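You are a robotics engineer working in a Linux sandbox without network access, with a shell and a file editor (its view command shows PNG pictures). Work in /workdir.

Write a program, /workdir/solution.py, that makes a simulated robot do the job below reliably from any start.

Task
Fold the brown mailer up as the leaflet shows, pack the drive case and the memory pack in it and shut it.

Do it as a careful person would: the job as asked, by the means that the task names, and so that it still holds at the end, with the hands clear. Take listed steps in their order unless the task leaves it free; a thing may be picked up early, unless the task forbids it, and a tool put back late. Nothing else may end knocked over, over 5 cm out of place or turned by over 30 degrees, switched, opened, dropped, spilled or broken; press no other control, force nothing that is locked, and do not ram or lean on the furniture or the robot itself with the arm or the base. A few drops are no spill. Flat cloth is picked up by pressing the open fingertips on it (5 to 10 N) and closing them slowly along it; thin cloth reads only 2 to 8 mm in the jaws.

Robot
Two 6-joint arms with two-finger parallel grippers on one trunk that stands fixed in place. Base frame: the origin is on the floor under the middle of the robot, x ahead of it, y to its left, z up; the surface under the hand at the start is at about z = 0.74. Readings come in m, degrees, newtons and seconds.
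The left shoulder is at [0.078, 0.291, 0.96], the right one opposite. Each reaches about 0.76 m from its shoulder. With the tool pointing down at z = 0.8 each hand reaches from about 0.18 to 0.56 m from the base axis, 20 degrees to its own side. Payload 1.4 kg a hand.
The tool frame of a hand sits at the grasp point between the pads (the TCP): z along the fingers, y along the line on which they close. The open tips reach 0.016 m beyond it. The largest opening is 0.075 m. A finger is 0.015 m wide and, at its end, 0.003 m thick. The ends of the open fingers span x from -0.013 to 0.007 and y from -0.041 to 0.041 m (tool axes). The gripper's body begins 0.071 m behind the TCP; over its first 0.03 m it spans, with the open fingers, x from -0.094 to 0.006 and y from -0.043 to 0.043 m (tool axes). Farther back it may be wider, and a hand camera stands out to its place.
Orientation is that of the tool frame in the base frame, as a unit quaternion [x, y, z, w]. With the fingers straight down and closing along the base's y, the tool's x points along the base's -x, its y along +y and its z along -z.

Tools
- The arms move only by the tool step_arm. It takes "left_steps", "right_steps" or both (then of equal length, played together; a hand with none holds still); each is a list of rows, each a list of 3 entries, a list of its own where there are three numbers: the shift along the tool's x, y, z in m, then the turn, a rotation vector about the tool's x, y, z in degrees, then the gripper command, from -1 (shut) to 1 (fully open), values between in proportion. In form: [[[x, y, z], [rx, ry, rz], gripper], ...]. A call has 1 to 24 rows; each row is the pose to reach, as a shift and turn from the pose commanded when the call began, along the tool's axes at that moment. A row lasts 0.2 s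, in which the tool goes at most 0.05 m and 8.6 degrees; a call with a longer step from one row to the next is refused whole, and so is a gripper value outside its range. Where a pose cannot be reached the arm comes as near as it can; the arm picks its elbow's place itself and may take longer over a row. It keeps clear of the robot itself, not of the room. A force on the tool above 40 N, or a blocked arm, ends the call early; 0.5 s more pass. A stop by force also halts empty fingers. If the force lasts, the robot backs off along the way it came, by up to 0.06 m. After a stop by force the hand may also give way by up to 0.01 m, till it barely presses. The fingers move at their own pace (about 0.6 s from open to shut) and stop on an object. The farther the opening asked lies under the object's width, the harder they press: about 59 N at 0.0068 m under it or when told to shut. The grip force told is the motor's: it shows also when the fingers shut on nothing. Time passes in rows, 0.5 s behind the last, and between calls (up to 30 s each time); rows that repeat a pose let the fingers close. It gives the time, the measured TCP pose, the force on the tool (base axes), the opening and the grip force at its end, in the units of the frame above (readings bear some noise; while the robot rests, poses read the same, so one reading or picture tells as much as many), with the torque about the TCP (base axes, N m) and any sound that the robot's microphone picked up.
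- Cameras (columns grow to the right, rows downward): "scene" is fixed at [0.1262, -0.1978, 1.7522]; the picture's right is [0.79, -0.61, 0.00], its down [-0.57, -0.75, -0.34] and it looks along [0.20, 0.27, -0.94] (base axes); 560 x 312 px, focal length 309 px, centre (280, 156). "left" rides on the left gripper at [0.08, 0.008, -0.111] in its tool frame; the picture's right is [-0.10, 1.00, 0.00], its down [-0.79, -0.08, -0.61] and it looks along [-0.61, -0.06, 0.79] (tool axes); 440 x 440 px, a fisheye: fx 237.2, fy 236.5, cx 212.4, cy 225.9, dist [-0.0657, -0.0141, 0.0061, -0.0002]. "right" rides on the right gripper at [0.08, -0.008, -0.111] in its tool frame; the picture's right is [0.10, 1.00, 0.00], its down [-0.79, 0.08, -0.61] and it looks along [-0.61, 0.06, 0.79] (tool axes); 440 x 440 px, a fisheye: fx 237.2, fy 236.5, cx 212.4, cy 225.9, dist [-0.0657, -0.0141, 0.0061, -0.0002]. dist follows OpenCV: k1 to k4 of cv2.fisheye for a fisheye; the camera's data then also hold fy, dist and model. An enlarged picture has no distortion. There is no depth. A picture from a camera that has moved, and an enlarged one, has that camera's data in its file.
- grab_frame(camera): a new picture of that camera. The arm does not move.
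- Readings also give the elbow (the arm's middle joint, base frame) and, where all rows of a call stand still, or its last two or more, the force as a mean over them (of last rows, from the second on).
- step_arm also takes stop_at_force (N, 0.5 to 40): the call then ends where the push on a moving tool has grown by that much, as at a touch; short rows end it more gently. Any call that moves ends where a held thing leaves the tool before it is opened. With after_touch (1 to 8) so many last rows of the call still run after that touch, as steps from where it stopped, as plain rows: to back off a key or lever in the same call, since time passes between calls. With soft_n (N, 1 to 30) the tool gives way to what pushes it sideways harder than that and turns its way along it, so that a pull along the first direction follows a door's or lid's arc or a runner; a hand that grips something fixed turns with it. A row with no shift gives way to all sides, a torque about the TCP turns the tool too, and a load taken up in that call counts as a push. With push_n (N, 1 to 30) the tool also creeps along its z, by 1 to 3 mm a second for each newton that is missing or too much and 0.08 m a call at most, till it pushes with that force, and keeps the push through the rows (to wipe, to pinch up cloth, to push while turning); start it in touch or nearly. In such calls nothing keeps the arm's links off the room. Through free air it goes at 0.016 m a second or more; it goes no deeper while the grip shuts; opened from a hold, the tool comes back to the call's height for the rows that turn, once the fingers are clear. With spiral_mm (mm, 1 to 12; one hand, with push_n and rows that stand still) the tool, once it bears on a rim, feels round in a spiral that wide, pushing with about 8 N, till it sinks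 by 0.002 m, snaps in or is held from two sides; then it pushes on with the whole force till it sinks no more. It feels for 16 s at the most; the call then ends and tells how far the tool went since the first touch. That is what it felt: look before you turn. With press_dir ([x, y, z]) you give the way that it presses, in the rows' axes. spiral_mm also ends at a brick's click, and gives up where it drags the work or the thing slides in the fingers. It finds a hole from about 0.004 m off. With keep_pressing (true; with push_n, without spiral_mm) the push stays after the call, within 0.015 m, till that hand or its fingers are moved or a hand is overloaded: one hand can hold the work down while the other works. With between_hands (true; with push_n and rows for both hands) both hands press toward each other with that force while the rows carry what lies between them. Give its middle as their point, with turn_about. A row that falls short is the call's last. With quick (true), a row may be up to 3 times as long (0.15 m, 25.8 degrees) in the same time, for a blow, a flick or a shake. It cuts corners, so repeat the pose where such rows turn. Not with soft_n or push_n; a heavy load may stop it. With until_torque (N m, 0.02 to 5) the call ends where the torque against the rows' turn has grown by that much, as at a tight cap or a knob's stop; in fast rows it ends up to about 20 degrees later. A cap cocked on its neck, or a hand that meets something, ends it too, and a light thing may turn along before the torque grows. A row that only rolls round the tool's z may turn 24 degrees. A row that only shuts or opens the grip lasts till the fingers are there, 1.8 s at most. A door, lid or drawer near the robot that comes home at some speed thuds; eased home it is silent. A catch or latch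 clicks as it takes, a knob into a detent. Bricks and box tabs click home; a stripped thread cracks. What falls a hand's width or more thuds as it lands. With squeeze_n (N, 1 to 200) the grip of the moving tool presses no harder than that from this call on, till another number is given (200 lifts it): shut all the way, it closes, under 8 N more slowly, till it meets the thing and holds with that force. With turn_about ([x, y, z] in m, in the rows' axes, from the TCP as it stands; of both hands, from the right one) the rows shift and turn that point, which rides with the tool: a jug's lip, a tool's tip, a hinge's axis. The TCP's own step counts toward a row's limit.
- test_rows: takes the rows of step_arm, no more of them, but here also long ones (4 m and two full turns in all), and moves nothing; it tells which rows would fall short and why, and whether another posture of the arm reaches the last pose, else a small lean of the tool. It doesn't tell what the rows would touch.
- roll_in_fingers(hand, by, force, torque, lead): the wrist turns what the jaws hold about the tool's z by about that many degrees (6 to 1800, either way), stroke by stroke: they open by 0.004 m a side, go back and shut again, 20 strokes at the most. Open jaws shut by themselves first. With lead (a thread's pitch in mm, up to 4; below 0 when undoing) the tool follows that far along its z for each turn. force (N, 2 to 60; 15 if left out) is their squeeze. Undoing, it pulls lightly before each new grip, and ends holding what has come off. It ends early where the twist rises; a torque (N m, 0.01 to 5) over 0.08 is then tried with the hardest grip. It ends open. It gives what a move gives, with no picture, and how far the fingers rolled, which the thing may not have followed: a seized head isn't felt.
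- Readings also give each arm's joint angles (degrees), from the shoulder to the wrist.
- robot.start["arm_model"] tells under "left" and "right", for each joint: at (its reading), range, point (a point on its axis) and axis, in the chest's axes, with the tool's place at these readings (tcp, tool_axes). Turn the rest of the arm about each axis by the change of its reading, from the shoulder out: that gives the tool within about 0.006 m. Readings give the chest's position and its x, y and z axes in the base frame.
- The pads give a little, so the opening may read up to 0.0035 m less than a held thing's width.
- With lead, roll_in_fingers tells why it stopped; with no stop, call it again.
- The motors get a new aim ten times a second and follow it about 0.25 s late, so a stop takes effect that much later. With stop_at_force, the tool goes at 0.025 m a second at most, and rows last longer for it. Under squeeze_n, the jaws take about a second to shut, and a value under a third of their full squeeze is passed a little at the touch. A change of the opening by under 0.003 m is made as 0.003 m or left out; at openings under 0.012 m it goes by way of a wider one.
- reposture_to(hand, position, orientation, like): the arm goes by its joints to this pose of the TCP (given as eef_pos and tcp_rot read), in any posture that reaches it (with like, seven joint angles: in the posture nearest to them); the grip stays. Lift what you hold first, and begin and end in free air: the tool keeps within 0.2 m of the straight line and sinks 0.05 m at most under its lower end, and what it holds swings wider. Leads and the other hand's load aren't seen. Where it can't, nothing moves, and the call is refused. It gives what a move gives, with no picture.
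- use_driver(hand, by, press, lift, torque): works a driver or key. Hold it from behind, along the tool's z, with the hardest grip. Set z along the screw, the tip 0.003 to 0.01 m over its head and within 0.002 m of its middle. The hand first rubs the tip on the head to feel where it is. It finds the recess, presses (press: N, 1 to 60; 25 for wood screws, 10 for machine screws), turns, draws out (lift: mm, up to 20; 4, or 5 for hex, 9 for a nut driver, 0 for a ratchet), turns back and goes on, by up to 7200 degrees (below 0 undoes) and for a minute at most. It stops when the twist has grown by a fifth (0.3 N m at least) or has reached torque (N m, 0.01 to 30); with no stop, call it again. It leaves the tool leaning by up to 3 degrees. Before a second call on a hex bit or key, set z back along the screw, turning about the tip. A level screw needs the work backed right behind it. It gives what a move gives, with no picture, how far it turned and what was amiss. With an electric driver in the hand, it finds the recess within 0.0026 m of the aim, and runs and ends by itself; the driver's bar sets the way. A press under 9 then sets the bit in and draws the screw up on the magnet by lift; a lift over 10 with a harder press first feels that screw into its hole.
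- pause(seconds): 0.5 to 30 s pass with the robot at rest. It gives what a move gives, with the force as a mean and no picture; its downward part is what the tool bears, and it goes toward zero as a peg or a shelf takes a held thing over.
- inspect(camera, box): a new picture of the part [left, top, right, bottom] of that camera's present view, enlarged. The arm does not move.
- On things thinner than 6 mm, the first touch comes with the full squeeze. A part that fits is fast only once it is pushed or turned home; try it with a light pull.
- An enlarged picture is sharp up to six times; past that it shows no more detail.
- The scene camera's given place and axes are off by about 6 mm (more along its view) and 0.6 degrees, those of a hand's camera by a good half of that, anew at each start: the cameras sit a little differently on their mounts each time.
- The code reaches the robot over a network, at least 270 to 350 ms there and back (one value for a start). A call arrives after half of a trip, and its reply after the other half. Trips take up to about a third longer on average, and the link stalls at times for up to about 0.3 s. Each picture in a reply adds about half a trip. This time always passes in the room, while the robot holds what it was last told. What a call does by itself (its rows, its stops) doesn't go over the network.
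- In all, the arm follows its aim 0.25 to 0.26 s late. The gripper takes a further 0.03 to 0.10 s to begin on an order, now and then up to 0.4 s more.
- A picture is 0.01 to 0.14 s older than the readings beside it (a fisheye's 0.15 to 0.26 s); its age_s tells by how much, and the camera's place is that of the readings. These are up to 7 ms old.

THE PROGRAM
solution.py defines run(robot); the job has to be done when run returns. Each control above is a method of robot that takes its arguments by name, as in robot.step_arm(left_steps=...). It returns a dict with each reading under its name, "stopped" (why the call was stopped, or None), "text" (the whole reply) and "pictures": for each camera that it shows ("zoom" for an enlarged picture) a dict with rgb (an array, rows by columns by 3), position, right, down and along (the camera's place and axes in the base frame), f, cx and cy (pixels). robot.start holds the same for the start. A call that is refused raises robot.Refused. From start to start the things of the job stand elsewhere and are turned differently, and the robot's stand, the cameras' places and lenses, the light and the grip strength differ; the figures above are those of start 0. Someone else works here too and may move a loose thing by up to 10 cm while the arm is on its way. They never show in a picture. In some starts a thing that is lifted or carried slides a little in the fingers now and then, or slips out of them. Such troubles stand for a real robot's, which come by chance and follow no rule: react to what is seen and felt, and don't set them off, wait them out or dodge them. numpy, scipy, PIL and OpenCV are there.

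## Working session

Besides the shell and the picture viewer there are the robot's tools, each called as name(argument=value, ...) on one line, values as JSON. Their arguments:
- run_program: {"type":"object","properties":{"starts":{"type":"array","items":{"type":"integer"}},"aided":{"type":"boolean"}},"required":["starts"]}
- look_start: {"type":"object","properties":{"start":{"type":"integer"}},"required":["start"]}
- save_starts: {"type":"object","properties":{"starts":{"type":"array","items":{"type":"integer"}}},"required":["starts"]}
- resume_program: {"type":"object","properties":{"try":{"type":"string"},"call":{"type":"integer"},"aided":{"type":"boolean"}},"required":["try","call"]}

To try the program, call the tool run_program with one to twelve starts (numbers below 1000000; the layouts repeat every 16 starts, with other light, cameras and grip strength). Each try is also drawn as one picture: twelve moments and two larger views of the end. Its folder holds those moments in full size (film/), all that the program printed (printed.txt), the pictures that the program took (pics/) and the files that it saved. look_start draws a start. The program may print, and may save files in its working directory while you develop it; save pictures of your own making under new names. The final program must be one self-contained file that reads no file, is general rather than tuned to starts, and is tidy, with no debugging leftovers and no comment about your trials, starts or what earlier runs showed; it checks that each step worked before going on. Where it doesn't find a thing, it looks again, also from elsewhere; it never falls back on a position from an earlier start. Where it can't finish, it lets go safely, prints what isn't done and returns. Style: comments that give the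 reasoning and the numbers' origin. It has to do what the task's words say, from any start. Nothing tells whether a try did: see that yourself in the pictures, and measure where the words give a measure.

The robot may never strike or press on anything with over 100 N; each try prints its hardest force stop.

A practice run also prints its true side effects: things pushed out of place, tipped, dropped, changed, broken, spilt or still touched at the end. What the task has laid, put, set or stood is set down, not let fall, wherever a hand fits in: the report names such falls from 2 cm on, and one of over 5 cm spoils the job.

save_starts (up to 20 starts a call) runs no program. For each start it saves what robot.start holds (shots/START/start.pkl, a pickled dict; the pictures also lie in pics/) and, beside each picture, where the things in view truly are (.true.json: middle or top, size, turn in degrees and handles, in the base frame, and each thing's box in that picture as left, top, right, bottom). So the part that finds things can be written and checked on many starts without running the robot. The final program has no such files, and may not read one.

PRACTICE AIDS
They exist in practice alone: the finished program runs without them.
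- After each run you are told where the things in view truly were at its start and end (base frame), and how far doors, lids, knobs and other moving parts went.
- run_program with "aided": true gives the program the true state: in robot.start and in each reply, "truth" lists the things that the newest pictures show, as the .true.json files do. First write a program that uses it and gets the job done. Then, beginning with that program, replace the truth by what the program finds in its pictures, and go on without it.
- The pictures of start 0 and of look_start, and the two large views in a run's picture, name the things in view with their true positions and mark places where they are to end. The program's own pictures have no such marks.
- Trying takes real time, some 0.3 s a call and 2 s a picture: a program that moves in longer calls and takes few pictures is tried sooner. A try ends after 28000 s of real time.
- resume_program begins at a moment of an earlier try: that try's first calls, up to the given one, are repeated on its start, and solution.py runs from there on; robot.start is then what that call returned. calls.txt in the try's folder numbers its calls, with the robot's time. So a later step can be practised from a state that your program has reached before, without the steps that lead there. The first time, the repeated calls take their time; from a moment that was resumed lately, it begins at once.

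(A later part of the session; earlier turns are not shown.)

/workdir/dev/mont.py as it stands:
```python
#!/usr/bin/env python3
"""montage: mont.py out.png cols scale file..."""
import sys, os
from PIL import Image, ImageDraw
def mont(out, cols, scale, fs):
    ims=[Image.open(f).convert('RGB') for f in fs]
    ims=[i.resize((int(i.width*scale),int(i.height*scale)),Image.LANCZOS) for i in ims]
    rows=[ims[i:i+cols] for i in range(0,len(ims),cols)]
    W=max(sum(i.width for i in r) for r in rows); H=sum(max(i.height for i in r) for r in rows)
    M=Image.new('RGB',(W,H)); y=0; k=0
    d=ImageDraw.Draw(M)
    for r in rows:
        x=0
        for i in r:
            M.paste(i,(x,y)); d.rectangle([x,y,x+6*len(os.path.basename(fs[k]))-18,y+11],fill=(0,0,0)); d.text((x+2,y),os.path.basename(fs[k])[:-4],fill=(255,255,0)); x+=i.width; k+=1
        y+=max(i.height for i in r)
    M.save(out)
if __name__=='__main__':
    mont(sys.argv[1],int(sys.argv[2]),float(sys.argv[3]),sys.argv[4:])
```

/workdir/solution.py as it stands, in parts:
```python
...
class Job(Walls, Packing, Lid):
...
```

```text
truly, at the start (base frame, m): brown mailer middle [0.358, -0.137, 0.741], turned -48.0 degrees; drive case middle [0.315, 0.313, 0.748], turned -173.0 degrees; brown mailer inside top [0.361, -0.135, 0.743], turned -48.0 degrees; memory pack middle [0.293, -0.359, 0.748], turned 133.0 degrees; brown mailer left back ear middle [0.344, 0.003, 0.741], turned to 0.0 degrees (shut 90.0, open 0.0); brown mailer left lid wing middle [0.413, 0.052, 0.741], turned to 0.0 degrees (shut 90.0, open 0.0); brown mailer left inner wall middle [0.23, 0.005, 0.741], turned to 0.0 degrees (shut 90.0, open 0.0); brown mailer left wall top middle [0.252, -0.02, 0.741], turned to 0.0 degrees (shut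 90.0, open 0.0); brown mailer left outer wall middle [0.275, -0.045, 0.741], turned to -0.0 degrees (shut 90.0, open 0.0); brown mailer front wall middle [0.295, -0.193, 0.741], turned to 0.0 degrees (shut 90.0, open 0.0); brown mailer back wall middle [0.421, -0.081, 0.741], turned to -0.0 degrees (shut 90.0, open 0.0); brown mailer right front ear middle [0.372, -0.277, 0.741], turned to -0.0 degrees (shut 90.0, open 0.0); brown mailer lid middle [0.482, -0.026, 0.741], turned to -0.0 degrees (shut 90.0, open 0.0); brown mailer left front ear middle [0.22, -0.108, 0.741], turned to -0.0 degrees (shut 90.0, open 0.0); brown mailer right outer wall middle [0.44, -0.23, 0.741], turned to -0.0 degrees (shut 90.0, open 0.0); brown mailer tuck flap middle [0.541, 0.027, 0.741], turned to -0.0 degrees (shut 90.0, open 0.0)
truly, at the end (base frame, m): brown mailer right wall top middle [0.428, -0.087, 0.802], turned to 91.6 degrees (shut 90.0, open 0.0); brown mailer right outer wall middle [0.428, -0.091, 0.772], turned to 89.5 degrees (shut 90.0, open 0.0); brown mailer right lid wing middle [0.429, -0.079, 0.778], turned to 89.5 degrees (shut 90.0, open 0.0); brown mailer right inner wall middle [0.428, -0.084, 0.772], turned to 87.7 degrees (shut 90.0, open 0.0); brown mailer left wall top middle [0.424, 0.093, 0.802], turned to 93.4 degrees (shut 90.0, open 0.0); brown mailer left outer wall middle [0.424, 0.096, 0.772], turned to 89.6 degrees (shut 90.0, open 0.0); brown mailer left inner wall middle [0.424, 0.089, 0.772], turned to 85.9 degrees (shut 90.0, open 0.0); brown mailer left lid wing middle [0.425, 0.084, 0.778], turned to 91.1 degrees (shut 90.0, open 0.0); brown mailer lid middle [0.426, 0.003, 0.8], turned to 91.3 degrees (shut 90.0, open 0.0); brown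 mailer back wall middle [0.479, 0.004, 0.772], turned to 91.2 degrees (shut 90.0, open 0.0); brown mailer tuck flap middle [0.375, 0.002, 0.771], turned to 88.3 degrees (shut 90.0, open 0.0); brown mailer front wall middle [0.372, 0.002, 0.772], turned to 89.2 degrees (shut 90.0, open 0.0); mailer leaflet middle [0.711, -0.114, 0.873], turned -101.0 degrees
truly, parts that move: brown mailer left back ear turns from 90 (shut) to 0 (open) degrees: 0 at the start, -22.4 to 143.2 on the way, 89.5 at the end; brown mailer left lid wing turns from 90 (shut) to 0 (open) degrees: 0 at the start, 0 to 153.5 on the way, 91.1 at the end; brown mailer left inner wall turns from 90 (shut) to 0 (open) degrees: 0 at the start, 0 to 111.5 on the way, 85.9 at the end; brown mailer left wall top turns from 90 (shut) to 0 (open) degrees: 0 at the start, 0 to 98.1 on the way, 93.4 at the end; brown mailer left outer wall turns from 90 (shut) to 0 (open) degrees: -0 at the start, -0.1 to 90.4 on the way, 89.6 at the end; brown mailer front wall turns from 90 (shut) to 0 (open) degrees: 0 at the start, 0 to 145.1 on the way, 89.2 at the end; brown mailer back wall turns from 90 (shut) to 0 (open) degrees: -0 at the start, -0.1 to 145.8 on the way, 91.2 at the end; brown mailer right front ear turns from 90 (shut) to 0 (open) degrees: -0 at the start, -24.2 to 141.3 on the way, 89.5 at the end
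The mailer is folded, packed and shut.

start 349008: the program ran to its end; ended at 964 s after 467 calls; force stops 0; side effects: none; picture: runs/113_start349008/film.png
truly, at the start (base frame, m): brown mailer middle [0.354, 0.054, 0.741], turned -101.0 degrees; drive case middle [0.408, 0.379, 0.748], turned 37.0 degrees; brown mailer inside top [0.358, 0.053, 0.743], turned -101.0 degrees; memory pack middle [0.419, -0.237, 0.748], turned 175.0 degrees; brown mailer left front ear middle [0.295, 0.182, 0.741], turned to -0.0 degrees (shut 90.0, open 0.0); brown mailer left wall top middle [0.385, 0.209, 0.741], turned to 0.0 degrees (shut 90.0, open 0.0); brown mailer left inner wall middle [0.391, 0.241, 0.741], turned to 0.0 degrees (shut 90.0, open 0.0); brown mailer left outer wall middle [0.378, 0.175, 0.741], turned to -0.0 degrees (shut 90.0, open 0.0); brown mailer left back ear middle [0.458, 0.149, 0.741], turned to 0.0 degrees (shut 90.0, open 0.0); brown mailer front wall middle [0.271, 0.07, 0.741], turned to 0.0 degrees (shut 90.0, open 0.0); brown mailer back wall middle [0.437, 0.037, 0.741], turned to -0.0 degrees (shut 90.0, open 0.0); brown mailer left lid wing middle [0.539, 0.123, 0.741], turned to 0.0 degrees (shut 90.0, open 0.0); brown mailer right front ear middle [0.25, -0.041, 0.741], turned to -0.0 degrees (shut 90.0, open 0.0); brown mailer lid middle [0.518, 0.021, 0.741], turned to -0.0 degrees (shut 90.0, open 0.0); brown mailer right outer wall middle [0.33, -0.068, 0.741], turned to -0.0 degrees (shut 90.0, open 0.0); brown mailer right back ear middle [0.413, -0.074, 0.741], turned to 0.0 degrees (shut 90.0, open 0.0)
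truly, at the end (base frame, m): brown mailer middle [0.425, 0.001, 0.741], turned -88.0 degrees; brown mailer right wall top middle [0.429, -0.089, 0.802], turned to 90.7 degrees (shut 90.0, open 0.0); brown mailer right outer wall middle [0.429, -0.092, 0.772], turned to 89.5 degrees (shut 90.0, open 0.0); brown mailer right lid wing middle [0.429, -0.08, 0.778], turned to 90.4 degrees (shut 90.0, open 0.0); brown mailer right inner wall middle [0.429, -0.085, 0.772], turned to 88.6 degrees (shut 90.0, open 0.0); brown mailer left wall top middle [0.422, 0.091, 0.802], turned to 93.6 degrees (shut 90.0, open 0.0); brown mailer left outer wall middle [0.422, 0.095, 0.772], turned to 89.6 degrees (shut 90.0, open 0.0); brown mailer left inner wall middle [0.422, 0.088, 0.772], turned to 85.7 degrees (shut 90.0, open 0.0); brown mailer left lid wing middle [0.423, 0.083, 0.778], turned to 91.4 degrees (shut 90.0, open 0.0); brown mailer lid middle [0.426, 0.001, 0.8], turned to 91.3 degrees (shut 90.0, open 0.0); brown mailer back wall middle [0.479, 0.003, 0.772], turned to 91.2 degrees (shut 90.0, open 0.0); brown mailer tuck flap middle [0.374, -0.001, 0.771], turned to 88.3 degrees (shut 90.0, open 0.0); brown mailer front wall middle [0.371, -0.001, 0.772], turned to 89.2 degrees (shut 90.0, open 0.0); mailer leaflet middle [0.766, 0.119, 0.873], turned -82.0 degrees
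truly, parts that move: brown mailer left front ear turns from 90 (shut) to 0 (open) degrees: -0 at the start, -19.1 to 139.9 on the way, 89.5 at the end; brown mailer left wall top turns from 90 (shut) to 0 (open) degrees: 0 at the start, 0 to 98.8 on the way, 93.6 at the end; brown mailer left inner wall turns from 90 (shut) to 0 (open) degrees: 0 at the start, 0 to 108.5 on the way, 85.7 at the end; brown mailer left outer wall turns from 90 (shut) to 0 (open) degrees: -0 at the start, -0.1 to 90.4 on the way, 89.6 at the end; brown mailer left back ear turns from 90 (shut) to 0 (open) degrees: 0 at the start, -25.5 to 140 on the way, 89.5 at the end; brown mailer front wall turns from 90 (shut) to 0 (open) degrees: 0 at the start, 0 to 143.3 on the way, 89.2 at the end; brown mailer back wall turns from 90 (shut) to 0 (open) degrees: -0 at the start, -0.1 to 146.9 on the way, 91.2 at the end; brown mailer left lid wing turns from 90 (shut) to 0 (open) degrees: 0 at the start, 0 to 153.9 on the way, 91.4 at the end
The mailer is folded, packed and shut.

start 360002: the program ran to its end; ended at 825 s after 409 calls; force stops 0; side effects: none; picture: runs/113_start360002/film.png
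truly, at the start (base frame, m): brown mailer middle [0.499, -0.13, 0.741], turned 33.0 degrees; drive case middle [0.515, 0.312, 0.748], turned -113.0 degrees; brown mailer inside top [0.497, -0.127, 0.743], turned 33.0 degrees; memory pack middle [0.518, -0.355, 0.748], turned -94.0 degrees; brown mailer left inner wall middle [0.34, -0.235, 0.741], turned to 0.0 degrees (shut 90.0, open 0.0); brown mailer left front ear middle [0.45, -0.262, 0.741], turned to -0.0 degrees (shut 90.0, open 0.0); brown mailer left wall top middle [0.367, -0.217, 0.741], turned to 0.0 degrees (shut 90.0, open 0.0); brown mailer tuck flap middle [0.363, 0.076, 0.741], turned to -0.0 degrees (shut 90.0, open 0.0); brown mailer left outer wall middle [0.396, -0.198, 0.741], turned to -0.0 degrees (shut 90.0, open 0.0)
truly, at the end (base frame, m): brown mailer middle [0.427, -0.002, 0.741], turned -91.0 degrees; drive case middle [0.534, 0.338, 0.748], turned 170.0 degrees; brown mailer inside top [0.431, -0.002, 0.743], turned -91.0 degrees; memory pack middle [0.519, -0.372, 0.748], turned -171.0 degrees; brown mailer left wall top middle [0.431, 0.136, 0.789], turned to 11.9 degrees (shut 90.0, open 0.0); brown mailer left inner wall middle [0.43, 0.119, 0.815], turned to 70.6 degrees (shut 90.0, open 0.0); brown mailer right inner wall middle [0.423, -0.193, 0.743], turned to 0.8 degrees (shut 90.0, open 0.0); brown mailer right wall top middle [0.423, -0.159, 0.742], turned to 0.8 degrees (shut 90.0, open 0.0); brown mailer left outer wall middle [0.43, 0.113, 0.764], turned to 46.4 degrees (shut 90.0, open 0.0); brown mailer right lid wing middle [0.52, -0.108, 0.848], turned to 0.2 degrees (shut 90.0, open 0.0); brown mailer left lid wing middle [0.525, 0.1, 0.848], turned to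 1.4 degrees (shut 90.0, open 0.0); brown mailer left back ear middle [0.474, 0.096, 0.777], turned to 67.3 degrees (shut 90.0, open 0.0); brown mailer right outer wall middle [0.424, -0.126, 0.742], turned to 0.6 degrees (shut 90.0, open 0.0); brown mailer right front ear middle [0.366, -0.114, 0.77], turned to -6.5 degrees (shut 90.0, open 0.0); brown mailer right back ear middle [0.493, -0.117, 0.767], turned to -8.4 degrees (shut 90.0, open 0.0); brown mailer left front ear middle [0.397, 0.091, 0.772], turned to 85.5 degrees (shut 90.0, open 0.0)
truly, parts that move: brown mailer left inner wall turns from 90 (shut) to 0 (open) degrees: 0 at the start, 0 to 118.4 on the way, 70.6 at the end; brown mailer left front ear turns from 90 (shut) to 0 (open) degrees: -0 at the start, -18 to 145.8 on the way, 85.5 at the end; brown mailer left wall top turns from 90 (shut) to 0 (open) degrees: 0 at the start, 0 to 62.7 on the way, 11.9 at the end; brown mailer tuck flap turns from 90 (shut) to 0 (open) degrees: -0 at the start, -0 to 0.2 on the way, 0.2 at the end; brown mailer left outer wall turns from 90 (shut) to 0 (open) degrees: -0 at the start, -0.1 to 90.5 on the way, 46.4 at the end; brown mailer left back ear turns from 90 (shut) to 0 (open) degrees: 0 at the start, -24.7 to 96.5 on the way, 67.3 at the end; brown mailer front wall turns from 90 (shut) to 0 (open) degrees: 0 at the start, 0 to 142.8 on the way, 85.4 at the end; brown mailer lid turns from 90 (shut) to 0 (open) degrees: -0 at the start, -0 to 10.6 on the way, 2.1 at the end
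Trouble in closing the left side: the side wall did not close round the ears.
Trouble in closing the left side: the side wall did not close round the ears.
Trouble in closing the left side: the side wall did not close round the ears.
Trouble in closing the left side: the side wall did not close round the ears.
Trouble in closing the left side: the side wall did not close round the ears.
Not done: closing the left side, folding the right ears in, closing the right side, pressing the sides home, packing the memory pack, packing the drive case, folding the flap, folding the left wing, folding the right wing, shutting the lid.

start 371011: the program ran to its end; ended at 971 s after 478 calls; force stops 0; side effects: none; picture: runs/113_start371011/film.png
truly, at the start (base frame, m): brown mailer middle [0.383, -0.011, 0.741], turned -83.0 degrees; drive case middle [0.408, 0.301, 0.748], turned -161.0 degrees; brown mailer inside top [0.387, -0.011, 0.743], turned -83.0 degrees; memory pack middle [0.384, -0.375, 0.748], turned -52.0 degrees; brown mailer right wall top middle [0.404, -0.168, 0.741], turned to 0.0 degrees (shut 90.0, open 0.0); brown mailer right outer wall middle [0.4, -0.134, 0.741], turned to -0.0 degrees (shut 90.0, open 0.0); brown mailer right front ear middle [0.316, -0.135, 0.741], turned to -0.0 degrees (shut 90.0, open 0.0); brown mailer right inner wall middle [0.408, -0.201, 0.741], turned to 0.0 degrees (shut 90.0, open 0.0); brown mailer right back ear middle [0.481, -0.113, 0.741], turned to 0.0 degrees (shut 90.0, open 0.0); brown mailer left front ear middle [0.286, 0.091, 0.741], turned to -0.0 degrees (shut 90.0, open 0.0); brown mailer front wall middle [0.3, -0.022, 0.741], turned to 0.0 degrees (shut 90.0, open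 0.0); brown mailer left wall top middle [0.363, 0.145, 0.741], turned to 0.0 degrees (shut 90.0, open 0.0); brown mailer left outer wall middle [0.367, 0.112, 0.741], turned to -0.0 degrees (shut 90.0, open 0.0); brown mailer left inner wall middle [0.358, 0.178, 0.741], turned to 0.0 degrees (shut 90.0, open 0.0); brown mailer back wall middle [0.467, 0.0, 0.741], turned to -0.0 degrees (shut 90.0, open 0.0); brown mailer left back ear middle [0.451, 0.112, 0.741], turned to 0.0 degrees (shut 90.0, open 0.0)
truly, at the end (base frame, m): brown mailer right wall top middle [0.437, -0.096, 0.802], turned to 91.2 degrees (shut 90.0, open 0.0); brown mailer right outer wall middle [0.437, -0.099, 0.772], turned to 89.5 degrees (shut 90.0, open 0.0); brown mailer right lid wing middle [0.438, -0.088, 0.778], turned to 89.1 degrees (shut 90.0, open 0.0); brown mailer left wall top middle [0.436, 0.085, 0.802], turned to 93.7 degrees (shut 90.0, open 0.0); brown mailer left outer wall middle [0.436, 0.088, 0.772], turned to 89.6 degrees (shut 90.0, open 0.0); brown mailer left inner wall middle [0.436, 0.081, 0.772], turned to 85.7 degrees (shut 90.0, open 0.0); brown mailer lid middle [0.437, -0.006, 0.8], turned to 91.3 degrees (shut 90.0, open 0.0); brown mailer back wall middle [0.49, -0.005, 0.772], turned to 91.2 degrees (shut 90.0, open 0.0); brown mailer tuck flap middle [0.385, -0.006, 0.771], turned to 88.3 degrees (shut 90.0, open 0.0); brown mailer front wall middle [0.382, -0.006, 0.772], turned to 89.2 degrees (shut 90.0, open 0.0); mailer leaflet middle [0.761, -0.103, 0.873], turned -91.0 degrees
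truly, parts that move: brown mailer right wall top turns from 90 (shut) to 0 (open) degrees: 0 at the start, -0.1 to 99.9 on the way, 91.2 at the end; brown mailer right outer wall turns from 90 (shut) to 0 (open) degrees: -0 at the start, -0 to 90.5 on the way, 89.5 at the end; brown mailer right front ear turns from 90 (shut) to 0 (open) degrees: -0 at the start, -22.9 to 142.5 on the way, 89.5 at the end; brown mailer right inner wall turns from 90 (shut) to 0 (open) degrees: 0 at the start, -0.1 to 107.1 on the way, 88.2 at the end; brown mailer right back ear turns from 90 (shut) to 0 (open) degrees: 0 at the start, -22.4 to 138.7 on the way, 89.5 at the end; brown mailer left front ear turns from 90 (shut) to 0 (open) degrees: -0 at the start, -22.9 to 142 on the way, 89.5 at the end; brown mailer front wall turns from 90 (shut) to 0 (open) degrees: 0 at the start, 0 to 144.6 on the way, 89.2 at the end; brown mailer left wall top turns from 90 (shut) to 0 (open) degrees: 0 at the start, 0 to 98.6 on the way, 93.7 at the end
The mailer is folded, packed and shut.

start 382001: the program ran to its end; ended at 836 s after 430 calls; force stops 0; side effects: none; picture: runs/113_start382001/film.png
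truly, at the start (base frame, m): brown mailer middle [0.447, -0.158, 0.741], turned -55.0 degrees; drive case middle [0.471, 0.293, 0.748], turned -29.0 degrees; brown mailer inside top [0.45, -0.156, 0.743], turned -55.0 degrees; memory pack middle [0.501, -0.435, 0.748], turned -10.0 degrees; brown mailer right front ear middle [0.444, -0.299, 0.741], turned to -0.0 degrees (shut 90.0, open 0.0); brown mailer front wall middle [0.378, -0.207, 0.741], turned to 0.0 degrees (shut 90.0, open 0.0)
truly, at the end (base frame, m): brown mailer middle [0.418, -0.01, 0.741], turned -91.0 degrees; drive case middle [0.523, 0.33, 0.748], turned -10.0 degrees; brown mailer inside top [0.422, -0.01, 0.743], turned -91.0 degrees; memory pack middle [0.501, -0.435, 0.748], turned -10.0 degrees; brown mailer left wall top middle [0.421, 0.124, 0.791], turned to 36.9 degrees (shut 90.0, open 0.0); brown mailer right inner wall middle [0.413, -0.201, 0.743], turned to 0.8 degrees (shut 90.0, open 0.0); brown mailer left inner wall middle [0.421, 0.096, 0.806], turned to 70.6 degrees (shut 90.0, open 0.0); brown mailer right wall top middle [0.414, -0.167, 0.742], turned to 0.8 degrees (shut 90.0, open 0.0); brown mailer right lid wing middle [0.486, -0.116, 0.854], turned to 0.0 degrees (shut 90.0, open 0.0); brown mailer left lid wing middle [0.49, 0.093, 0.854], turned to 1.4 degrees (shut 90.0, open 0.0); brown mailer left outer wall middle [0.421, 0.104, 0.765], turned to 49.4 degrees (shut 90.0, open 0.0); brown mailer right front ear middle [0.355, -0.122, 0.77], turned to -9.9 degrees (shut 90.0, open 0.0); brown mailer right outer wall middle [0.415, -0.134, 0.742], turned to 0.2 degrees (shut 90.0, open 0.0); brown mailer right back ear middle [0.477, -0.125, 0.77], turned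 to -8.9 degrees (shut 90.0, open 0.0); brown mailer left front ear middle [0.388, 0.084, 0.772], turned to 82.8 degrees (shut 90.0, open 0.0); brown mailer lid middle [0.488, -0.011, 0.854], turned to 1.0 degrees (shut 90.0, open 0.0)
truly, parts that move: brown mailer right front ear turns from 90 (shut) to 0 (open) degrees: -0 at the start, -23.5 to 1.3 on the way, -9.9 at the end; brown mailer front wall turns from 90 (shut) to 0 (open) degrees: 0 at the start, 0 to 144.8 on the way, 85.9 at the end; brown mailer right outer wall turns from 90 (shut) to 0 (open) degrees: -0 at the start, -0 to 2 on the way, 0.2 at the end; brown mailer right wall top turns from 90 (shut) to 0 (open) degrees: 0 at the start, 0 to 1.1 on the way, 0.8 at the end; brown mailer right inner wall turns from 90 (shut) to 0 (open) degrees: 0 at the start, 0 to 1.1 on the way, 0.8 at the end; brown mailer left front ear turns from 90 (shut) to 0 (open) degrees: -0 at the start, -23.5 to 140.8 on the way, 82.8 at the end; brown mailer right back ear turns from 90 (shut) to 0 (open) degrees: 0 at the start, -25 to 0 on the way, -8.9 at the end; brown mailer left back ear turns from 90 (shut) to 0 (open) degrees: 0 at the start, -25 to 106.2 on the way, 79.1 at the end
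Trouble in closing the left side: the side wall did not close round the ears.
Trouble in closing the left side: the side wall did not close round the ears.
Trouble in closing the left side: the side wall did not close round the ears.
Trouble in closing the left side: the tabs did not click.
Trouble in closing the left side: the tabs did not click.
Not done: closing the left side, folding the right ears in, closing the right side, pressing the sides home, packing the memory pack, packing the drive case, folding the flap, folding the left wing, folding the right wing, shutting the lid.

start 393015: the program ran to its end; ended at 938 s after 466 calls; force stops 0; side effects: none; picture: runs/113_start393015/film.png
truly, at the start (base frame, m): brown mailer middle [0.348, -0.015, 0.741], turned -97.0 degrees; drive case middle [0.354, 0.273, 0.748], turned 0.0 degrees; brown mailer inside top [0.352, -0.015, 0.743], turned -97.0 degrees; memory pack middle [0.382, -0.293, 0.748], turned -162.0 degrees; brown mailer left inner wall middle [0.373, 0.175, 0.741], turned to 0.0 degrees (shut 90.0, open 0.0); brown mailer right outer wall middle [0.332, -0.138, 0.741], turned to -0.0 degrees (shut 90.0, open 0.0); brown mailer left wall top middle [0.369, 0.142, 0.741], turned to 0.0 degrees (shut 90.0, open 0.0); brown mailer right wall top middle [0.328, -0.171, 0.741], turned to 0.0 degrees (shut 90.0, open 0.0); brown mailer left outer wall middle [0.364, 0.108, 0.741], turned to -0.0 degrees (shut 90.0, open 0.0); brown mailer right front ear middle [0.251, -0.117, 0.741], turned to -0.0 degrees (shut 90.0, open 0.0); brown mailer right inner wall middle [0.323, -0.204, 0.741], turned to 0.0 degrees (shut 90.0, open 0.0); brown mailer left front ear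 middle [0.28, 0.109, 0.741], turned to -0.0 degrees (shut 90.0, open 0.0); brown mailer right back ear middle [0.416, -0.138, 0.741], turned to 0.0 degrees (shut 90.0, open 0.0); brown mailer left back ear middle [0.445, 0.087, 0.741], turned to 0.0 degrees (shut 90.0, open 0.0); brown mailer front wall middle [0.265, -0.004, 0.741], turned to 0.0 degrees (shut 90.0, open 0.0); brown mailer back wall middle [0.432, -0.026, 0.741], turned to -0.0 degrees (shut 90.0, open 0.0)
truly, at the end (base frame, m): brown mailer middle [0.43, 0.001, 0.741], turned -89.0 degrees; brown mailer right wall top middle [0.432, -0.089, 0.802], turned to 91.7 degrees (shut 90.0, open 0.0); brown mailer right outer wall middle [0.432, -0.092, 0.772], turned to 89.6 degrees (shut 90.0, open 0.0); brown mailer right inner wall middle [0.432, -0.085, 0.772], turned to 87.6 degrees (shut 90.0, open 0.0); brown mailer right lid wing middle [0.433, -0.08, 0.778], turned to 91.1 degrees (shut 90.0, open 0.0); brown mailer left wall top middle [0.428, 0.092, 0.802], turned to 93.4 degrees (shut 90.0, open 0.0); brown mailer left outer wall middle [0.428, 0.095, 0.772], turned to 89.6 degrees (shut 90.0, open 0.0); brown mailer left inner wall middle [0.428, 0.088, 0.772], turned to 85.9 degrees (shut 90.0, open 0.0); brown mailer left lid wing middle [0.429, 0.083, 0.778], turned to 90.5 degrees (shut 90.0, open 0.0); brown mailer lid middle [0.43, 0.001, 0.8], turned to 91.3 degrees (shut 90.0, open 0.0); brown mailer back wall middle [0.483, 0.003, 0.772], turned to 91.2 degrees (shut 90.0, open 0.0); brown mailer tuck flap middle [0.378, 0.0, 0.771], turned to 88.3 degrees (shut 90.0, open 0.0); brown mailer front wall middle [0.375, 0.0, 0.772], turned to 89.2 degrees (shut 90.0, open 0.0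); mailer leaflet middle [0.733, 0.055, 0.873], turned -85.0 degrees
truly, parts that move: brown mailer left inner wall turns from 90 (shut) to 0 (open) degrees: 0 at the start, 0 to 108.1 on the way, 85.9 at the end; brown mailer right outer wall turns from 90 (shut) to 0 (open) degrees: -0 at the start, -0 to 90.4 on the way, 89.6 at the end; brown mailer left wall top turns from 90 (shut) to 0 (open) degrees: 0 at the start, 0 to 97.5 on the way, 93.4 at the end; brown mailer right wall top turns from 90 (shut) to 0 (open) degrees: 0 at the start, 0 to 98.8 on the way, 91.7 at the end; brown mailer left outer wall turns from 90 (shut) to 0 (open) degrees: -0 at the start, -0.1 to 90.4 on the way, 89.6 at the end; brown mailer right front ear turns from 90 (shut) to 0 (open) degrees: -0 at the start, -23.7 to 142 on the way, 89.5 at the end; brown mailer right inner wall turns from 90 (shut) to 0 (open) degrees: 0 at the start, -0.1 to 106 on the way, 87.6 at the end; brown mailer left front ear turns from 90 (shut) to 0 (open) degrees: -0 at the start, -23.7 to 141.8 on the way, 89.5 at the end
The mailer is folded, packed and shut.

start 404008: the program ran to its end; ended at 983 s after 471 calls; force stops 0; side effects: none; picture: runs/113_start404008/film.png
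truly, at the start (base frame, m): brown mailer middle [0.458, -0.07, 0.741], turned -81.0 degrees; drive case middle [0.533, 0.308, 0.748], turned 57.0 degrees; brown mailer inside top [0.462, -0.069, 0.743], turned -81.0 degrees; memory pack middle [0.542, -0.396, 0.748], turned 146.0 degrees; brown mailer front wall middle [0.375, -0.083, 0.741], turned to 0.0 degrees (shut 90.0, open 0.0); brown mailer right front ear middle [0.394, -0.195, 0.741], turned to -0.0 degrees (shut 90.0, open 0.0); brown mailer right outer wall middle [0.478, -0.192, 0.741], turned to -0.0 degrees (shut 90.0, open 0.0); brown mailer left front ear middle [0.358, 0.029, 0.741], turned to -0.0 degrees (shut 90.0, open 0.0); brown mailer right wall top middle [0.484, -0.226, 0.741], turned to 0.0 degrees (shut 90.0, open 0.0); brown mailer right inner wall middle [0.489, -0.258, 0.741], turned to 0.0 degrees (shut 90.0, open 0.0); brown mailer left outer wall middle [0.438, 0.053, 0.741], turned to -0.0 degrees (shut 90.0, open 0.0); brown mailer back wall middle [0.542, -0.056, 0.741], turned to -0.0 degrees (shut 90.0, open 0.0); brown mailer right back ear middle [0.558, -0.169, 0.741], turned to 0.0 degrees (shut 90.0, open 0.0); brown mailer left wall top middle [0.433, 0.086, 0.741], turned to 0.0 degrees (shut 90.0, open 0.0); brown mailer left inner wall middle [0.427, 0.119, 0.741], turned to 0.0 degrees (shut 90.0, open 0.0); brown mailer left back ear middle [0.522, 0.056, 0.741], turned to 0.0 degrees (shut 90.0, open 0.0)
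truly, at the end (base frame, m): brown mailer middle [0.423, -0.002, 0.741], turned -90.0 degrees; brown mailer right wall top middle [0.422, -0.092, 0.803], turned to 90.3 degrees (shut 90.0, open 0.0); brown mailer right outer wall middle [0.422, -0.095, 0.772], turned to 89.5 degrees (shut 90.0, open 0.0); brown mailer right inner wall middle [0.422, -0.088, 0.773], turned to 89.1 degrees (shut 90.0, open 0.0); brown mailer right lid wing middle [0.423, -0.083, 0.778], turned to 91.2 degrees (shut 90.0, open 0.0); brown mailer left wall top middle [0.423, 0.089, 0.802], turned to 90.7 degrees (shut 90.0, open 0.0); brown mailer left outer wall middle [0.423, 0.092, 0.772], turned to 89.5 degrees (shut 90.0, open 0.0); brown mailer left inner wall middle [0.423, 0.085, 0.772], turned to 88.6 degrees (shut 90.0, open 0.0); brown mailer left lid wing middle [0.424, 0.08, 0.778], turned to 92.1 degrees (shut 90.0, open 0.0); brown mailer lid middle [0.423, -0.002, 0.8], turned to 91.3 degrees (shut 90.0, open 0.0); brown mailer back wall middle [0.476, -0.002, 0.772], turned to 91.2 degrees (shut 90.0, open 0.0); brown mailer tuck flap middle [0.372, -0.001, 0.771], turned to 88.3 degrees (shut 90.0, open 0.0); brown mailer front wall middle [0.369, -0.001, 0.772], turned to 89.2 degrees (shut 90.0, open 0.0); mailer leaflet middle [0.9, -0.077, 0.873], turned -94.0 degrees
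truly, parts that move: brown mailer front wall turns from 90 (shut) to 0 (open) degrees: 0 at the start, 0 to 145 on the way, 89.2 at the end; brown mailer right front ear turns from 90 (shut) to 0 (open) degrees: -0 at the start, -24.1 to 142.7 on the way, 89.5 at the end; brown mailer right outer wall turns from 90 (shut) to 0 (open) degrees: -0 at the start, -0 to 90.4 on the way, 89.5 at the end; brown mailer left front ear turns from 90 (shut) to 0 (open) degrees: -0 at the start, -24.1 to 141 on the way, 89.5 at the end; brown mailer right wall top turns from 90 (shut) to 0 (open) degrees: 0 at the start, 0 to 99.8 on the way, 90.3 at the end; brown mailer right inner wall turns from 90 (shut) to 0 (open) degrees: 0 at the start, 0 to 106.5 on the way, 89.1 at the end; brown mailer left outer wall turns from 90 (shut) to 0 (open) degrees: -0 at the start, -0.1 to 90.6 on the way, 89.5 at the end; brown mailer back wall turns from 90 (shut) to 0 (open) degrees: -0 at the start, -0.1 to 144.1 on the way, 91.2 at the end
The mailer is folded, packed and shut.

start 415002: the program ran to its end; ended at 948 s after 485 calls; force stops 0; side effects: none; picture: runs/113_start415002/film.png
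truly, at the start (base frame, m): brown mailer middle [0.337, 0.064, 0.741], turned -111.0 degrees; drive case middle [0.361, 0.39, 0.748], turned -6.0 degrees; brown mailer inside top [0.341, 0.062, 0.743], turned -111.0 degrees; memory pack middle [0.409, -0.26, 0.748], turned 80.0 degrees; brown mailer right wall top middle [0.281, -0.084, 0.741], turned to 0.0 degrees (shut 90.0, open 0.0); brown mailer right inner wall middle [0.269, -0.115, 0.741], turned to 0.0 degrees (shut 90.0, open 0.0); brown mailer right outer wall middle [0.293, -0.052, 0.741], turned to -0.0 degrees (shut 90.0, open 0.0); brown mailer left front ear middle [0.3, 0.2, 0.741], turned to -0.0 degrees (shut 90.0, open 0.0); brown mailer right back ear middle [0.375, -0.072, 0.741], turned to 0.0 degrees (shut 90.0, open 0.0); brown mailer left wall top middle [0.393, 0.211, 0.741], turned to 0.0 degrees (shut 90.0, open 0.0); brown mailer left inner wall middle [0.405, 0.242, 0.741], turned to 0.0 degrees (shut 90.0, open 0.0); brown mailer left outer wall middle [0.381, 0.18, 0.741], turned to -0.0 degrees (shut 90.0, open 0.0); brown mailer right front ear middle [0.219, -0.013, 0.741], turned to -0.0 degrees (shut 90.0, open 0.0); brown mailer right lid wing middle [0.457, -0.093, 0.741], turned to 0.0 degrees (shut 90.0, open 0.0); brown mailer front wall middle [0.258, 0.094, 0.741], turned to 0.0 degrees (shut 90.0, open 0.0); brown mailer back wall middle [0.416, 0.034, 0.741], turned to -0.0 degrees (shut 90.0, open 0.0)
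truly, at the end (base frame, m): brown mailer right wall top middle [0.448, -0.088, 0.802], turned to 91.4 degrees (shut 90.0, open 0.0); brown mailer right outer wall middle [0.448, -0.091, 0.772], turned to 89.5 degrees (shut 90.0, open 0.0); brown mailer right inner wall middle [0.447, -0.084, 0.772], turned to 87.9 degrees (shut 90.0, open 0.0); brown mailer right lid wing middle [0.448, -0.079, 0.778], turned to 90.6 degrees (shut 90.0, open 0.0); brown mailer left wall top middle [0.432, 0.092, 0.802], turned to 92.9 degrees (shut 90.0, open 0.0); brown mailer left outer wall middle [0.432, 0.095, 0.772], turned to 89.6 degrees (shut 90.0, open 0.0); brown mailer left inner wall middle [0.432, 0.088, 0.772], turned to 86.4 degrees (shut 90.0, open 0.0); brown mailer left lid wing middle [0.433, 0.084, 0.778], turned to 89.0 degrees (shut 90.0, open 0.0); brown mailer left front ear middle [0.401, 0.089, 0.771], turned to 89.5 degrees (shut 90.0, open 0.0); brown mailer lid middle [0.44, 0.002, 0.8], turned to 91.3 degrees (shut 90.0, open 0.0); brown mailer back wall middle [0.493, 0.007, 0.772], turned to 91.2 degrees (shut 90.0, open 0.0); brown mailer tuck flap middle [0.389, -0.002, 0.771], turned to 88.3 degrees (shut 90.0, open 0.0); brown mailer front wall middle [0.386, -0.003, 0.772], turned to 89.2 degrees (shut 90.0, open 0.0); mailer leaflet middle [0.747, 0.03, 0.873], turned -89.0 degrees
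truly, parts that move: brown mailer right wall top turns from 90 (shut) to 0 (open) degrees: 0 at the start, 0 to 99.9 on the way, 91.4 at the end; brown mailer right inner wall turns from 90 (shut) to 0 (open) degrees: 0 at the start, -0.1 to 107 on the way, 87.9 at the end; brown mailer right outer wall turns from 90 (shut) to 0 (open) degrees: -0 at the start, -0 to 90.4 on the way, 89.5 at the end; brown mailer left front ear turns from 90 (shut) to 0 (open) degrees: -0 at the start, -22.9 to 142.3 on the way, 89.5 at the end; brown mailer right back ear turns from 90 (shut) to 0 (open) degrees: 0 at the start, -23.9 to 139.1 on the way, 89.5 at the end; brown mailer left wall top turns from 90 (shut) to 0 (open) degrees: 0 at the start, 0 to 98.5 on the way, 92.9 at the end; brown mailer left inner wall turns from 90 (shut) to 0 (open) degrees: 0 at the start, 0 to 110.6 on the way, 86.4 at the end; brown mailer left outer wall turns from 90 (shut) to 0 (open) degrees: -0 at the start, -0.1 to 90.4 on the way, 89.6 at the end
The mailer is folded, packed and shut.

start 426014: the program ran to its end; ended at 1024 s after 494 calls; force stops 0; side effects: none; picture: runs/113_start426014/film.png
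truly, at the start (base frame, m): brown mailer middle [0.34, -0.059, 0.741], turned -136.0 degrees; drive case middle [0.331, 0.363, 0.748], turned 44.0 degrees; brown mailer inside top [0.343, -0.061, 0.743], turned -136.0 degrees; memory pack middle [0.355, -0.35, 0.748], turned 66.0 degrees; brown mailer right lid wing middle [0.381, -0.252, 0.741], turned to 0.0 degrees (shut 90.0, open 0.0); brown mailer right back ear middle [0.316, -0.197, 0.741], turned to 0.0 degrees (shut 90.0, open 0.0); brown mailer right inner wall middle [0.203, -0.191, 0.741], turned to 0.0 degrees (shut 90.0, open 0.0); brown mailer right wall top middle [0.227, -0.168, 0.741], turned to 0.0 degrees (shut 90.0, open 0.0); brown mailer right outer wall middle [0.251, -0.145, 0.741], turned to -0.0 degrees (shut 90.0, open 0.0)
truly, at the end (base frame, m): brown mailer right wall top middle [0.423, -0.085, 0.802], turned to 91.6 degrees (shut 90.0, open 0.0); brown mailer right outer wall middle [0.423, -0.088, 0.772], turned to 89.5 degrees (shut 90.0, open 0.0); brown mailer right lid wing middle [0.424, -0.077, 0.778], turned to 90.4 degrees (shut 90.0, open 0.0); brown mailer right inner wall middle [0.423, -0.081, 0.772], turned to 87.8 degrees (shut 90.0, open 0.0); brown mailer left wall top middle [0.427, 0.095, 0.802], turned to 93.6 degrees (shut 90.0, open 0.0); brown mailer left outer wall middle [0.427, 0.099, 0.772], turned to 89.6 degrees (shut 90.0, open 0.0); brown mailer left inner wall middle [0.427, 0.092, 0.772], turned to 85.7 degrees (shut 90.0, open 0.0); brown mailer left lid wing middle [0.428, 0.087, 0.778], turned to 90.0 degrees (shut 90.0, open 0.0); brown mailer lid middle [0.425, 0.005, 0.8], turned to 91.2 degrees (shut 90.0, open 0.0); brown mailer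 back wall middle [0.478, 0.004, 0.772], turned to 91.2 degrees (shut 90.0, open 0.0); brown mailer tuck flap middle [0.374, 0.006, 0.771], turned to 88.3 degrees (shut 90.0, open 0.0); brown mailer front wall middle [0.371, 0.007, 0.772], turned to 89.2 degrees (shut 90.0, open 0.0); mailer leaflet middle [0.727, -0.068, 0.873], turned -92.0 degrees
truly, parts that move: brown mailer right lid wing turns from 90 (shut) to 0 (open) degrees: 0 at the start, 0 to 152.8 on the way, 90.4 at the end; brown mailer right back ear turns from 90 (shut) to 0 (open) degrees: 0 at the start, -23.7 to 146 on the way, 89.5 at the end; brown mailer right inner wall turns from 90 (shut) to 0 (open) degrees: 0 at the start, -0.1 to 106.6 on the way, 87.8 at the end; brown mailer right wall top turns from 90 (shut) to 0 (open) degrees: 0 at the start, 0 to 99.2 on the way, 91.6 at the end; brown mailer right outer wall turns from 90 (shut) to 0 (open) degrees: -0 at the start, -0 to 90.4 on the way, 89.5 at the end; brown mailer tuck flap turns from 90 (shut) to 0 (open) degrees: -0 at the start, -2.6 to 129.4 on the way, 88.3 at the end; brown mailer lid turns from 90 (shut) to 0 (open) degrees: -0 at the start, -2 to 91.3 on the way, 91.2 at the end; brown mailer back wall turns from 90 (shut) to 0 (open) degrees: -0 at the start, -0.1 to 146.3 on the way, 91.2 at the end
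Trouble in folding the left ears in: an ear did not stay folded.
The mailer is folded, packed and shut.
```

```bash
cd /workdir; cp dev/final_108.py solution.py; for s in 360002 382001 426014 393015; do ls runs/113_start$s/pics/*_zoom.png | xargs -n1 basename | head -22 | tr '\n' ' ' | sed 's/_zoom.png//g'; echo; grep -n pause runs/113_start$s/calls.txt | head -12| awk '{printf "%s@%s ",$1,$2}'; echo; grep inspect runs/113_start$s/calls.txt | head -22| awk '{printf "%s ",$1}'; echo; done; echo; for d in runs/10[57]_start*; do awk '/--- fold_earsL/{f=1} /--- close_sideL/{f=0} f' $d/out.txt | grep -a -m1 dwelt | sed 's/ *dwelt//; s/\] \[.*\]/]/' ; done | paste - - - 
```

```text
044 050 093 102 110 118 125 131 137 144 157 166 178 183 202 211 230 236 241 249 257 262 
134:134@271.3 142:142@291.0 166:166@345.1 190:190@398.7 210:210@443.7 217:217@464.1 229:229@491.5 272:272@569.2 312:312@641.8 351:351@715.9 390:390@789.7 
35 40 74 81 88 95 101 107 112 118 129 137 147 152 169 177 194 200 205 212 219 224 
044 050 079 086 093 100 107 120 131 143 149 168 176 196 203 208 216 224 229 236 262 266 
104:104@206.2 112:112@226.0 136:136@280.0 160:160@332.8 180:180@377.4 187:187@397.9 199:199@425.2 243:243@504.0 282:282@577.5 323:323@650.6 387:387@760.8 
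35 40 63 69 75 81 87 98 107 117 122 139 146 164 170 175 182 189 194 200 224 228 
044 050 079 086 092 099 112 123 135 142 149 155 174 182 201 208 213 221 232 236 241 249 
97:97@198.5 105:105@218.6 141:141@293.9 164:164@348.4 184:184@394.8 210:210@444.5 217:217@465.9 229:229@494.8 258:258@547.3 265:265@568.5 279:279@596.5 302:302@637.7 
35 40 63 69 74 80 91 100 110 116 122 127 144 151 168 174 179 186 196 200 205 212 
044 050 095 101 108 121 131 143 148 168 176 195 202 207 215 223 228 235 254 260 268 276 
103:103@206.3 111:111@225.9 135:135@277.1 158:158@329.7 178:178@374.6 185:185@395.2 197:197@423.3 227:227@476.7 234:234@497.6 248:248@524.6 275:275@569.1 288:288@594.7 
35 40 76 81 87 98 106 116 121 138 145 162 168 173 180 187 192 198 216 221 229 236 

 [29.2 57.  20.4] back=77 beL=144	 [30.8 55.9 23.9] back=75 beL=143	 [31.6 56.7 25.2] back=75 beL=144
 [33.1 55.5 27.3] back=74 beL=144	 [29.1 58.3 21.7] back=77 beL=140	 [28.9 58.2 22.8] back=77 beL=139
 [30.9 58.1 22.3] back=75 beL=142	 [30.9 58.8 22. ] back=77 beL=141	 [30.  58.1 21.4] back=76 beL=140
 [30.5 57.5 22. ] back=78 beL=140	 [28.6 58.1 20.9] back=77 beL=140	 [29.8 57.8 21.3] back=78 beL=142
 [30.2 58.7 22.4] back=76 beL=141	 [28.8 58.3 21.7] back=78 beL=140	 [28.5 57.3 20. ] back=79 beL=141
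 [29.8 57.5 23.2] back=76 beL=140	 [28.8 59.  18.5] back=78 beL=139	 [29.4 58.4 22.7] back=77 beL=140
 [31.  55.9 25.1] back=75 beL=144	 [31.2 55.7 25.6] back=75 beL=143	 [29.9 57.9 22.2] back=76 beL=141
 [31.5 58.4 22.9] back=76 beL=141	 [30.  58.  21.3] back=77 beL=139	 [29.6 57.7 22. ] back=78 beL=141xargs: basename: terminated by signal 13
xargs: basename: terminated by signal 13
xargs: basename: terminated by signal 13
xargs: basename: terminated by signal 13
```

```bash
cd /workdir/runs; python3 ../dev/mont.py /tmp/m8.png 4 0.72 113_start360002/pics/{241_zoom,249_zoom,250_left,251_right}.png 113_start382001/pics/{208_zoom,216_zoom,217_left,218_right}.png; awk '$1>=207&&$1<=211' 113_start360002/calls.txt | tr '\n' ';'; echo; awk '$1>=177&&$1<=181' 113_start382001/calls.txt | tr '\n' ';'; echo; awk '$1>=175&&$1<=179' 113_start393015/calls.txt | tr '\n' ';'; grep -A3 "^def steps" ../solution.py
```

```text
207 427.8 s grab_frame;208 432.4 s step_arm;209 437.9 s step_arm;210 443.7 s pause;211 446.8 s step_arm;
177 361.8 s grab_frame;178 366.4 s step_arm;179 371.7 s step_arm;180 377.4 s pause;181 380.6 s step_arm;
175 358.8 s grab_frame;176 363.5 s step_arm;177 368.8 s step_arm;178 374.6 s pause;179 377.7 s step_arm;def steps(first, last, most):
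    """Even steps of at most `most` from after `first` up to `last`."""
    return np.linspace(first, last, max(1, int(np.ceil(abs(last - first) / most))) + 1)[1:]
```

View /tmp/m8.png

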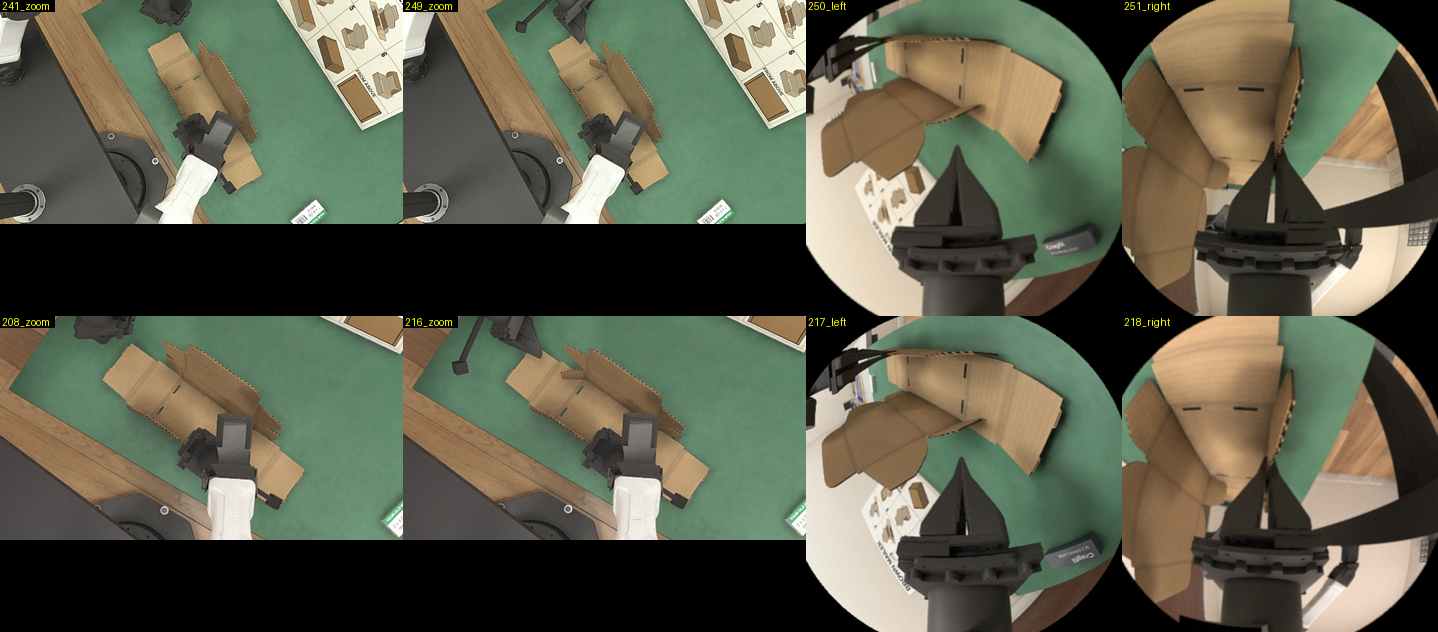

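```bash
cd /workdir; cat dev/build.sh; cat dev/x2.py; grep -n -A14 "^def run" dev/devutil.py; cat > dev/x6.py <<'E'
USE_TRUTH=False
_ag=Job.agenda
Job.agenda=lambda s:_ag(s)[:5]
E
dev/build.sh dev/x6.py; grep -n -i "ear" dev/src/[1-6]*.py | grep -v "near\|clear\|bear\|linear" | cut -c1-220
```

```text
#!/bin/bash
# build.sh experiment.py [state.pkl]
cd /workdir
cat dev/src/[1-8]*.py dev/devutil.py > solution.py
if [ -n "$2" ]; then echo "STATE='$(base64 -w0 $2)'" >> solution.py; fi
cat $1 >> solution.py
python3 -m py_compile solution.py
def run_really(robot): resume(robot,'press_home',1)
106:def run(robot):
107-    try: run_really(Counted(robot))
108-    except Failed as e:
109-        import traceback,builtins
110-        for p in (print,builtins.print): p('FAILED',e,[f.name for f in traceback.extract_tb(e.__traceback__)][2:-1])
dev/src/10_geom.py:18:# Lengths are in mm throughout; metres appear only where the robot is spoken to.
dev/src/20_arm.py:60:        """N m on each joint from point masses (kg) for upper arm, forearm, wrist and hand."""
dev/src/20_arm.py:106:        if miss > 1:        # from a stretched posture the search may not get away
dev/src/30_view.py:55:        """Where edge points appear, and the normal of the edge there on the side of `out`."""
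dev/src/40_mailer.py:14:    ear = [(57.3, 90), (57.3, 135.8), (61.2, 139.8), (97, 139.8), (111.2, 114.8), (112.7, 90)]
dev/src/40_mailer.py:26:                ("front ear", "front", 90, [(-x, y) for x, y in reversed(ear)]),
dev/src/40_mailer.py:27:                ("back ear", "back", 90, ear),
dev/src/46_fit.py:26:        """Where the panels' rings appear in each view."""
dev/src/46_fit.py:45:    def search(self, x):
dev/src/46_fit.py:56:    def search_widely(self):
dev/src/46_fit.py:59:        return self.search(max(self.prior + np.pad(shifts, ((0, 0), (0, len(self.folds)))), key=self.overlap))
dev/src/46_fit.py:108:    x, hits, misses = first = outline.refine(outline.search(outline.prior))
dev/src/46_fit.py:110:    if odd[3:].any():       # the search tends to hide a panel that does not stand against the mat
dev/src/46_fit.py:113:        fits += [outline.refine(outline.prior), outline.refine(outline.search_widely())]
dev/src/50_rig.py:65:            why = why or re.search(".*out of reach.*", self.reply["text"])[0]
dev/src/50_rig.py:74:            done = ([done] + counts)[int(re.search(r"row (\d+)", why)[1]) - 1]
dev/src/50_rig.py:106:        heard = re.search(r"heard: .*", reply["text"])
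dev/src/50_rig.py:107:        if heard:
dev/src/50_rig.py:108:            print(heard[0])  # dbg
dev/src/50_rig.py:109:            self.clicks += heard[0].count("click")
dev/src/55_free.py:26:def forearm_points(arm, q, first=2):
dev/src/55_free.py:27:    """Points along the middle of the forearm and the wrist, which are 38 mm thick about it."""
dev/src/55_free.py:40:    P = forearm_points(arm, arm.q, 1)
dev/src/55_free.py:57:    Near an end that is itself closer, the way only must not get any closer than that.
dev/src/55_free.py:62:              (cKDTree(forearm_points(other, other.aim)), 45))
dev/src/55_free.py:65:        hand, links = np.r_[hand_points(P, opening), apply(P, held)], forearm_points(arm, q)
```

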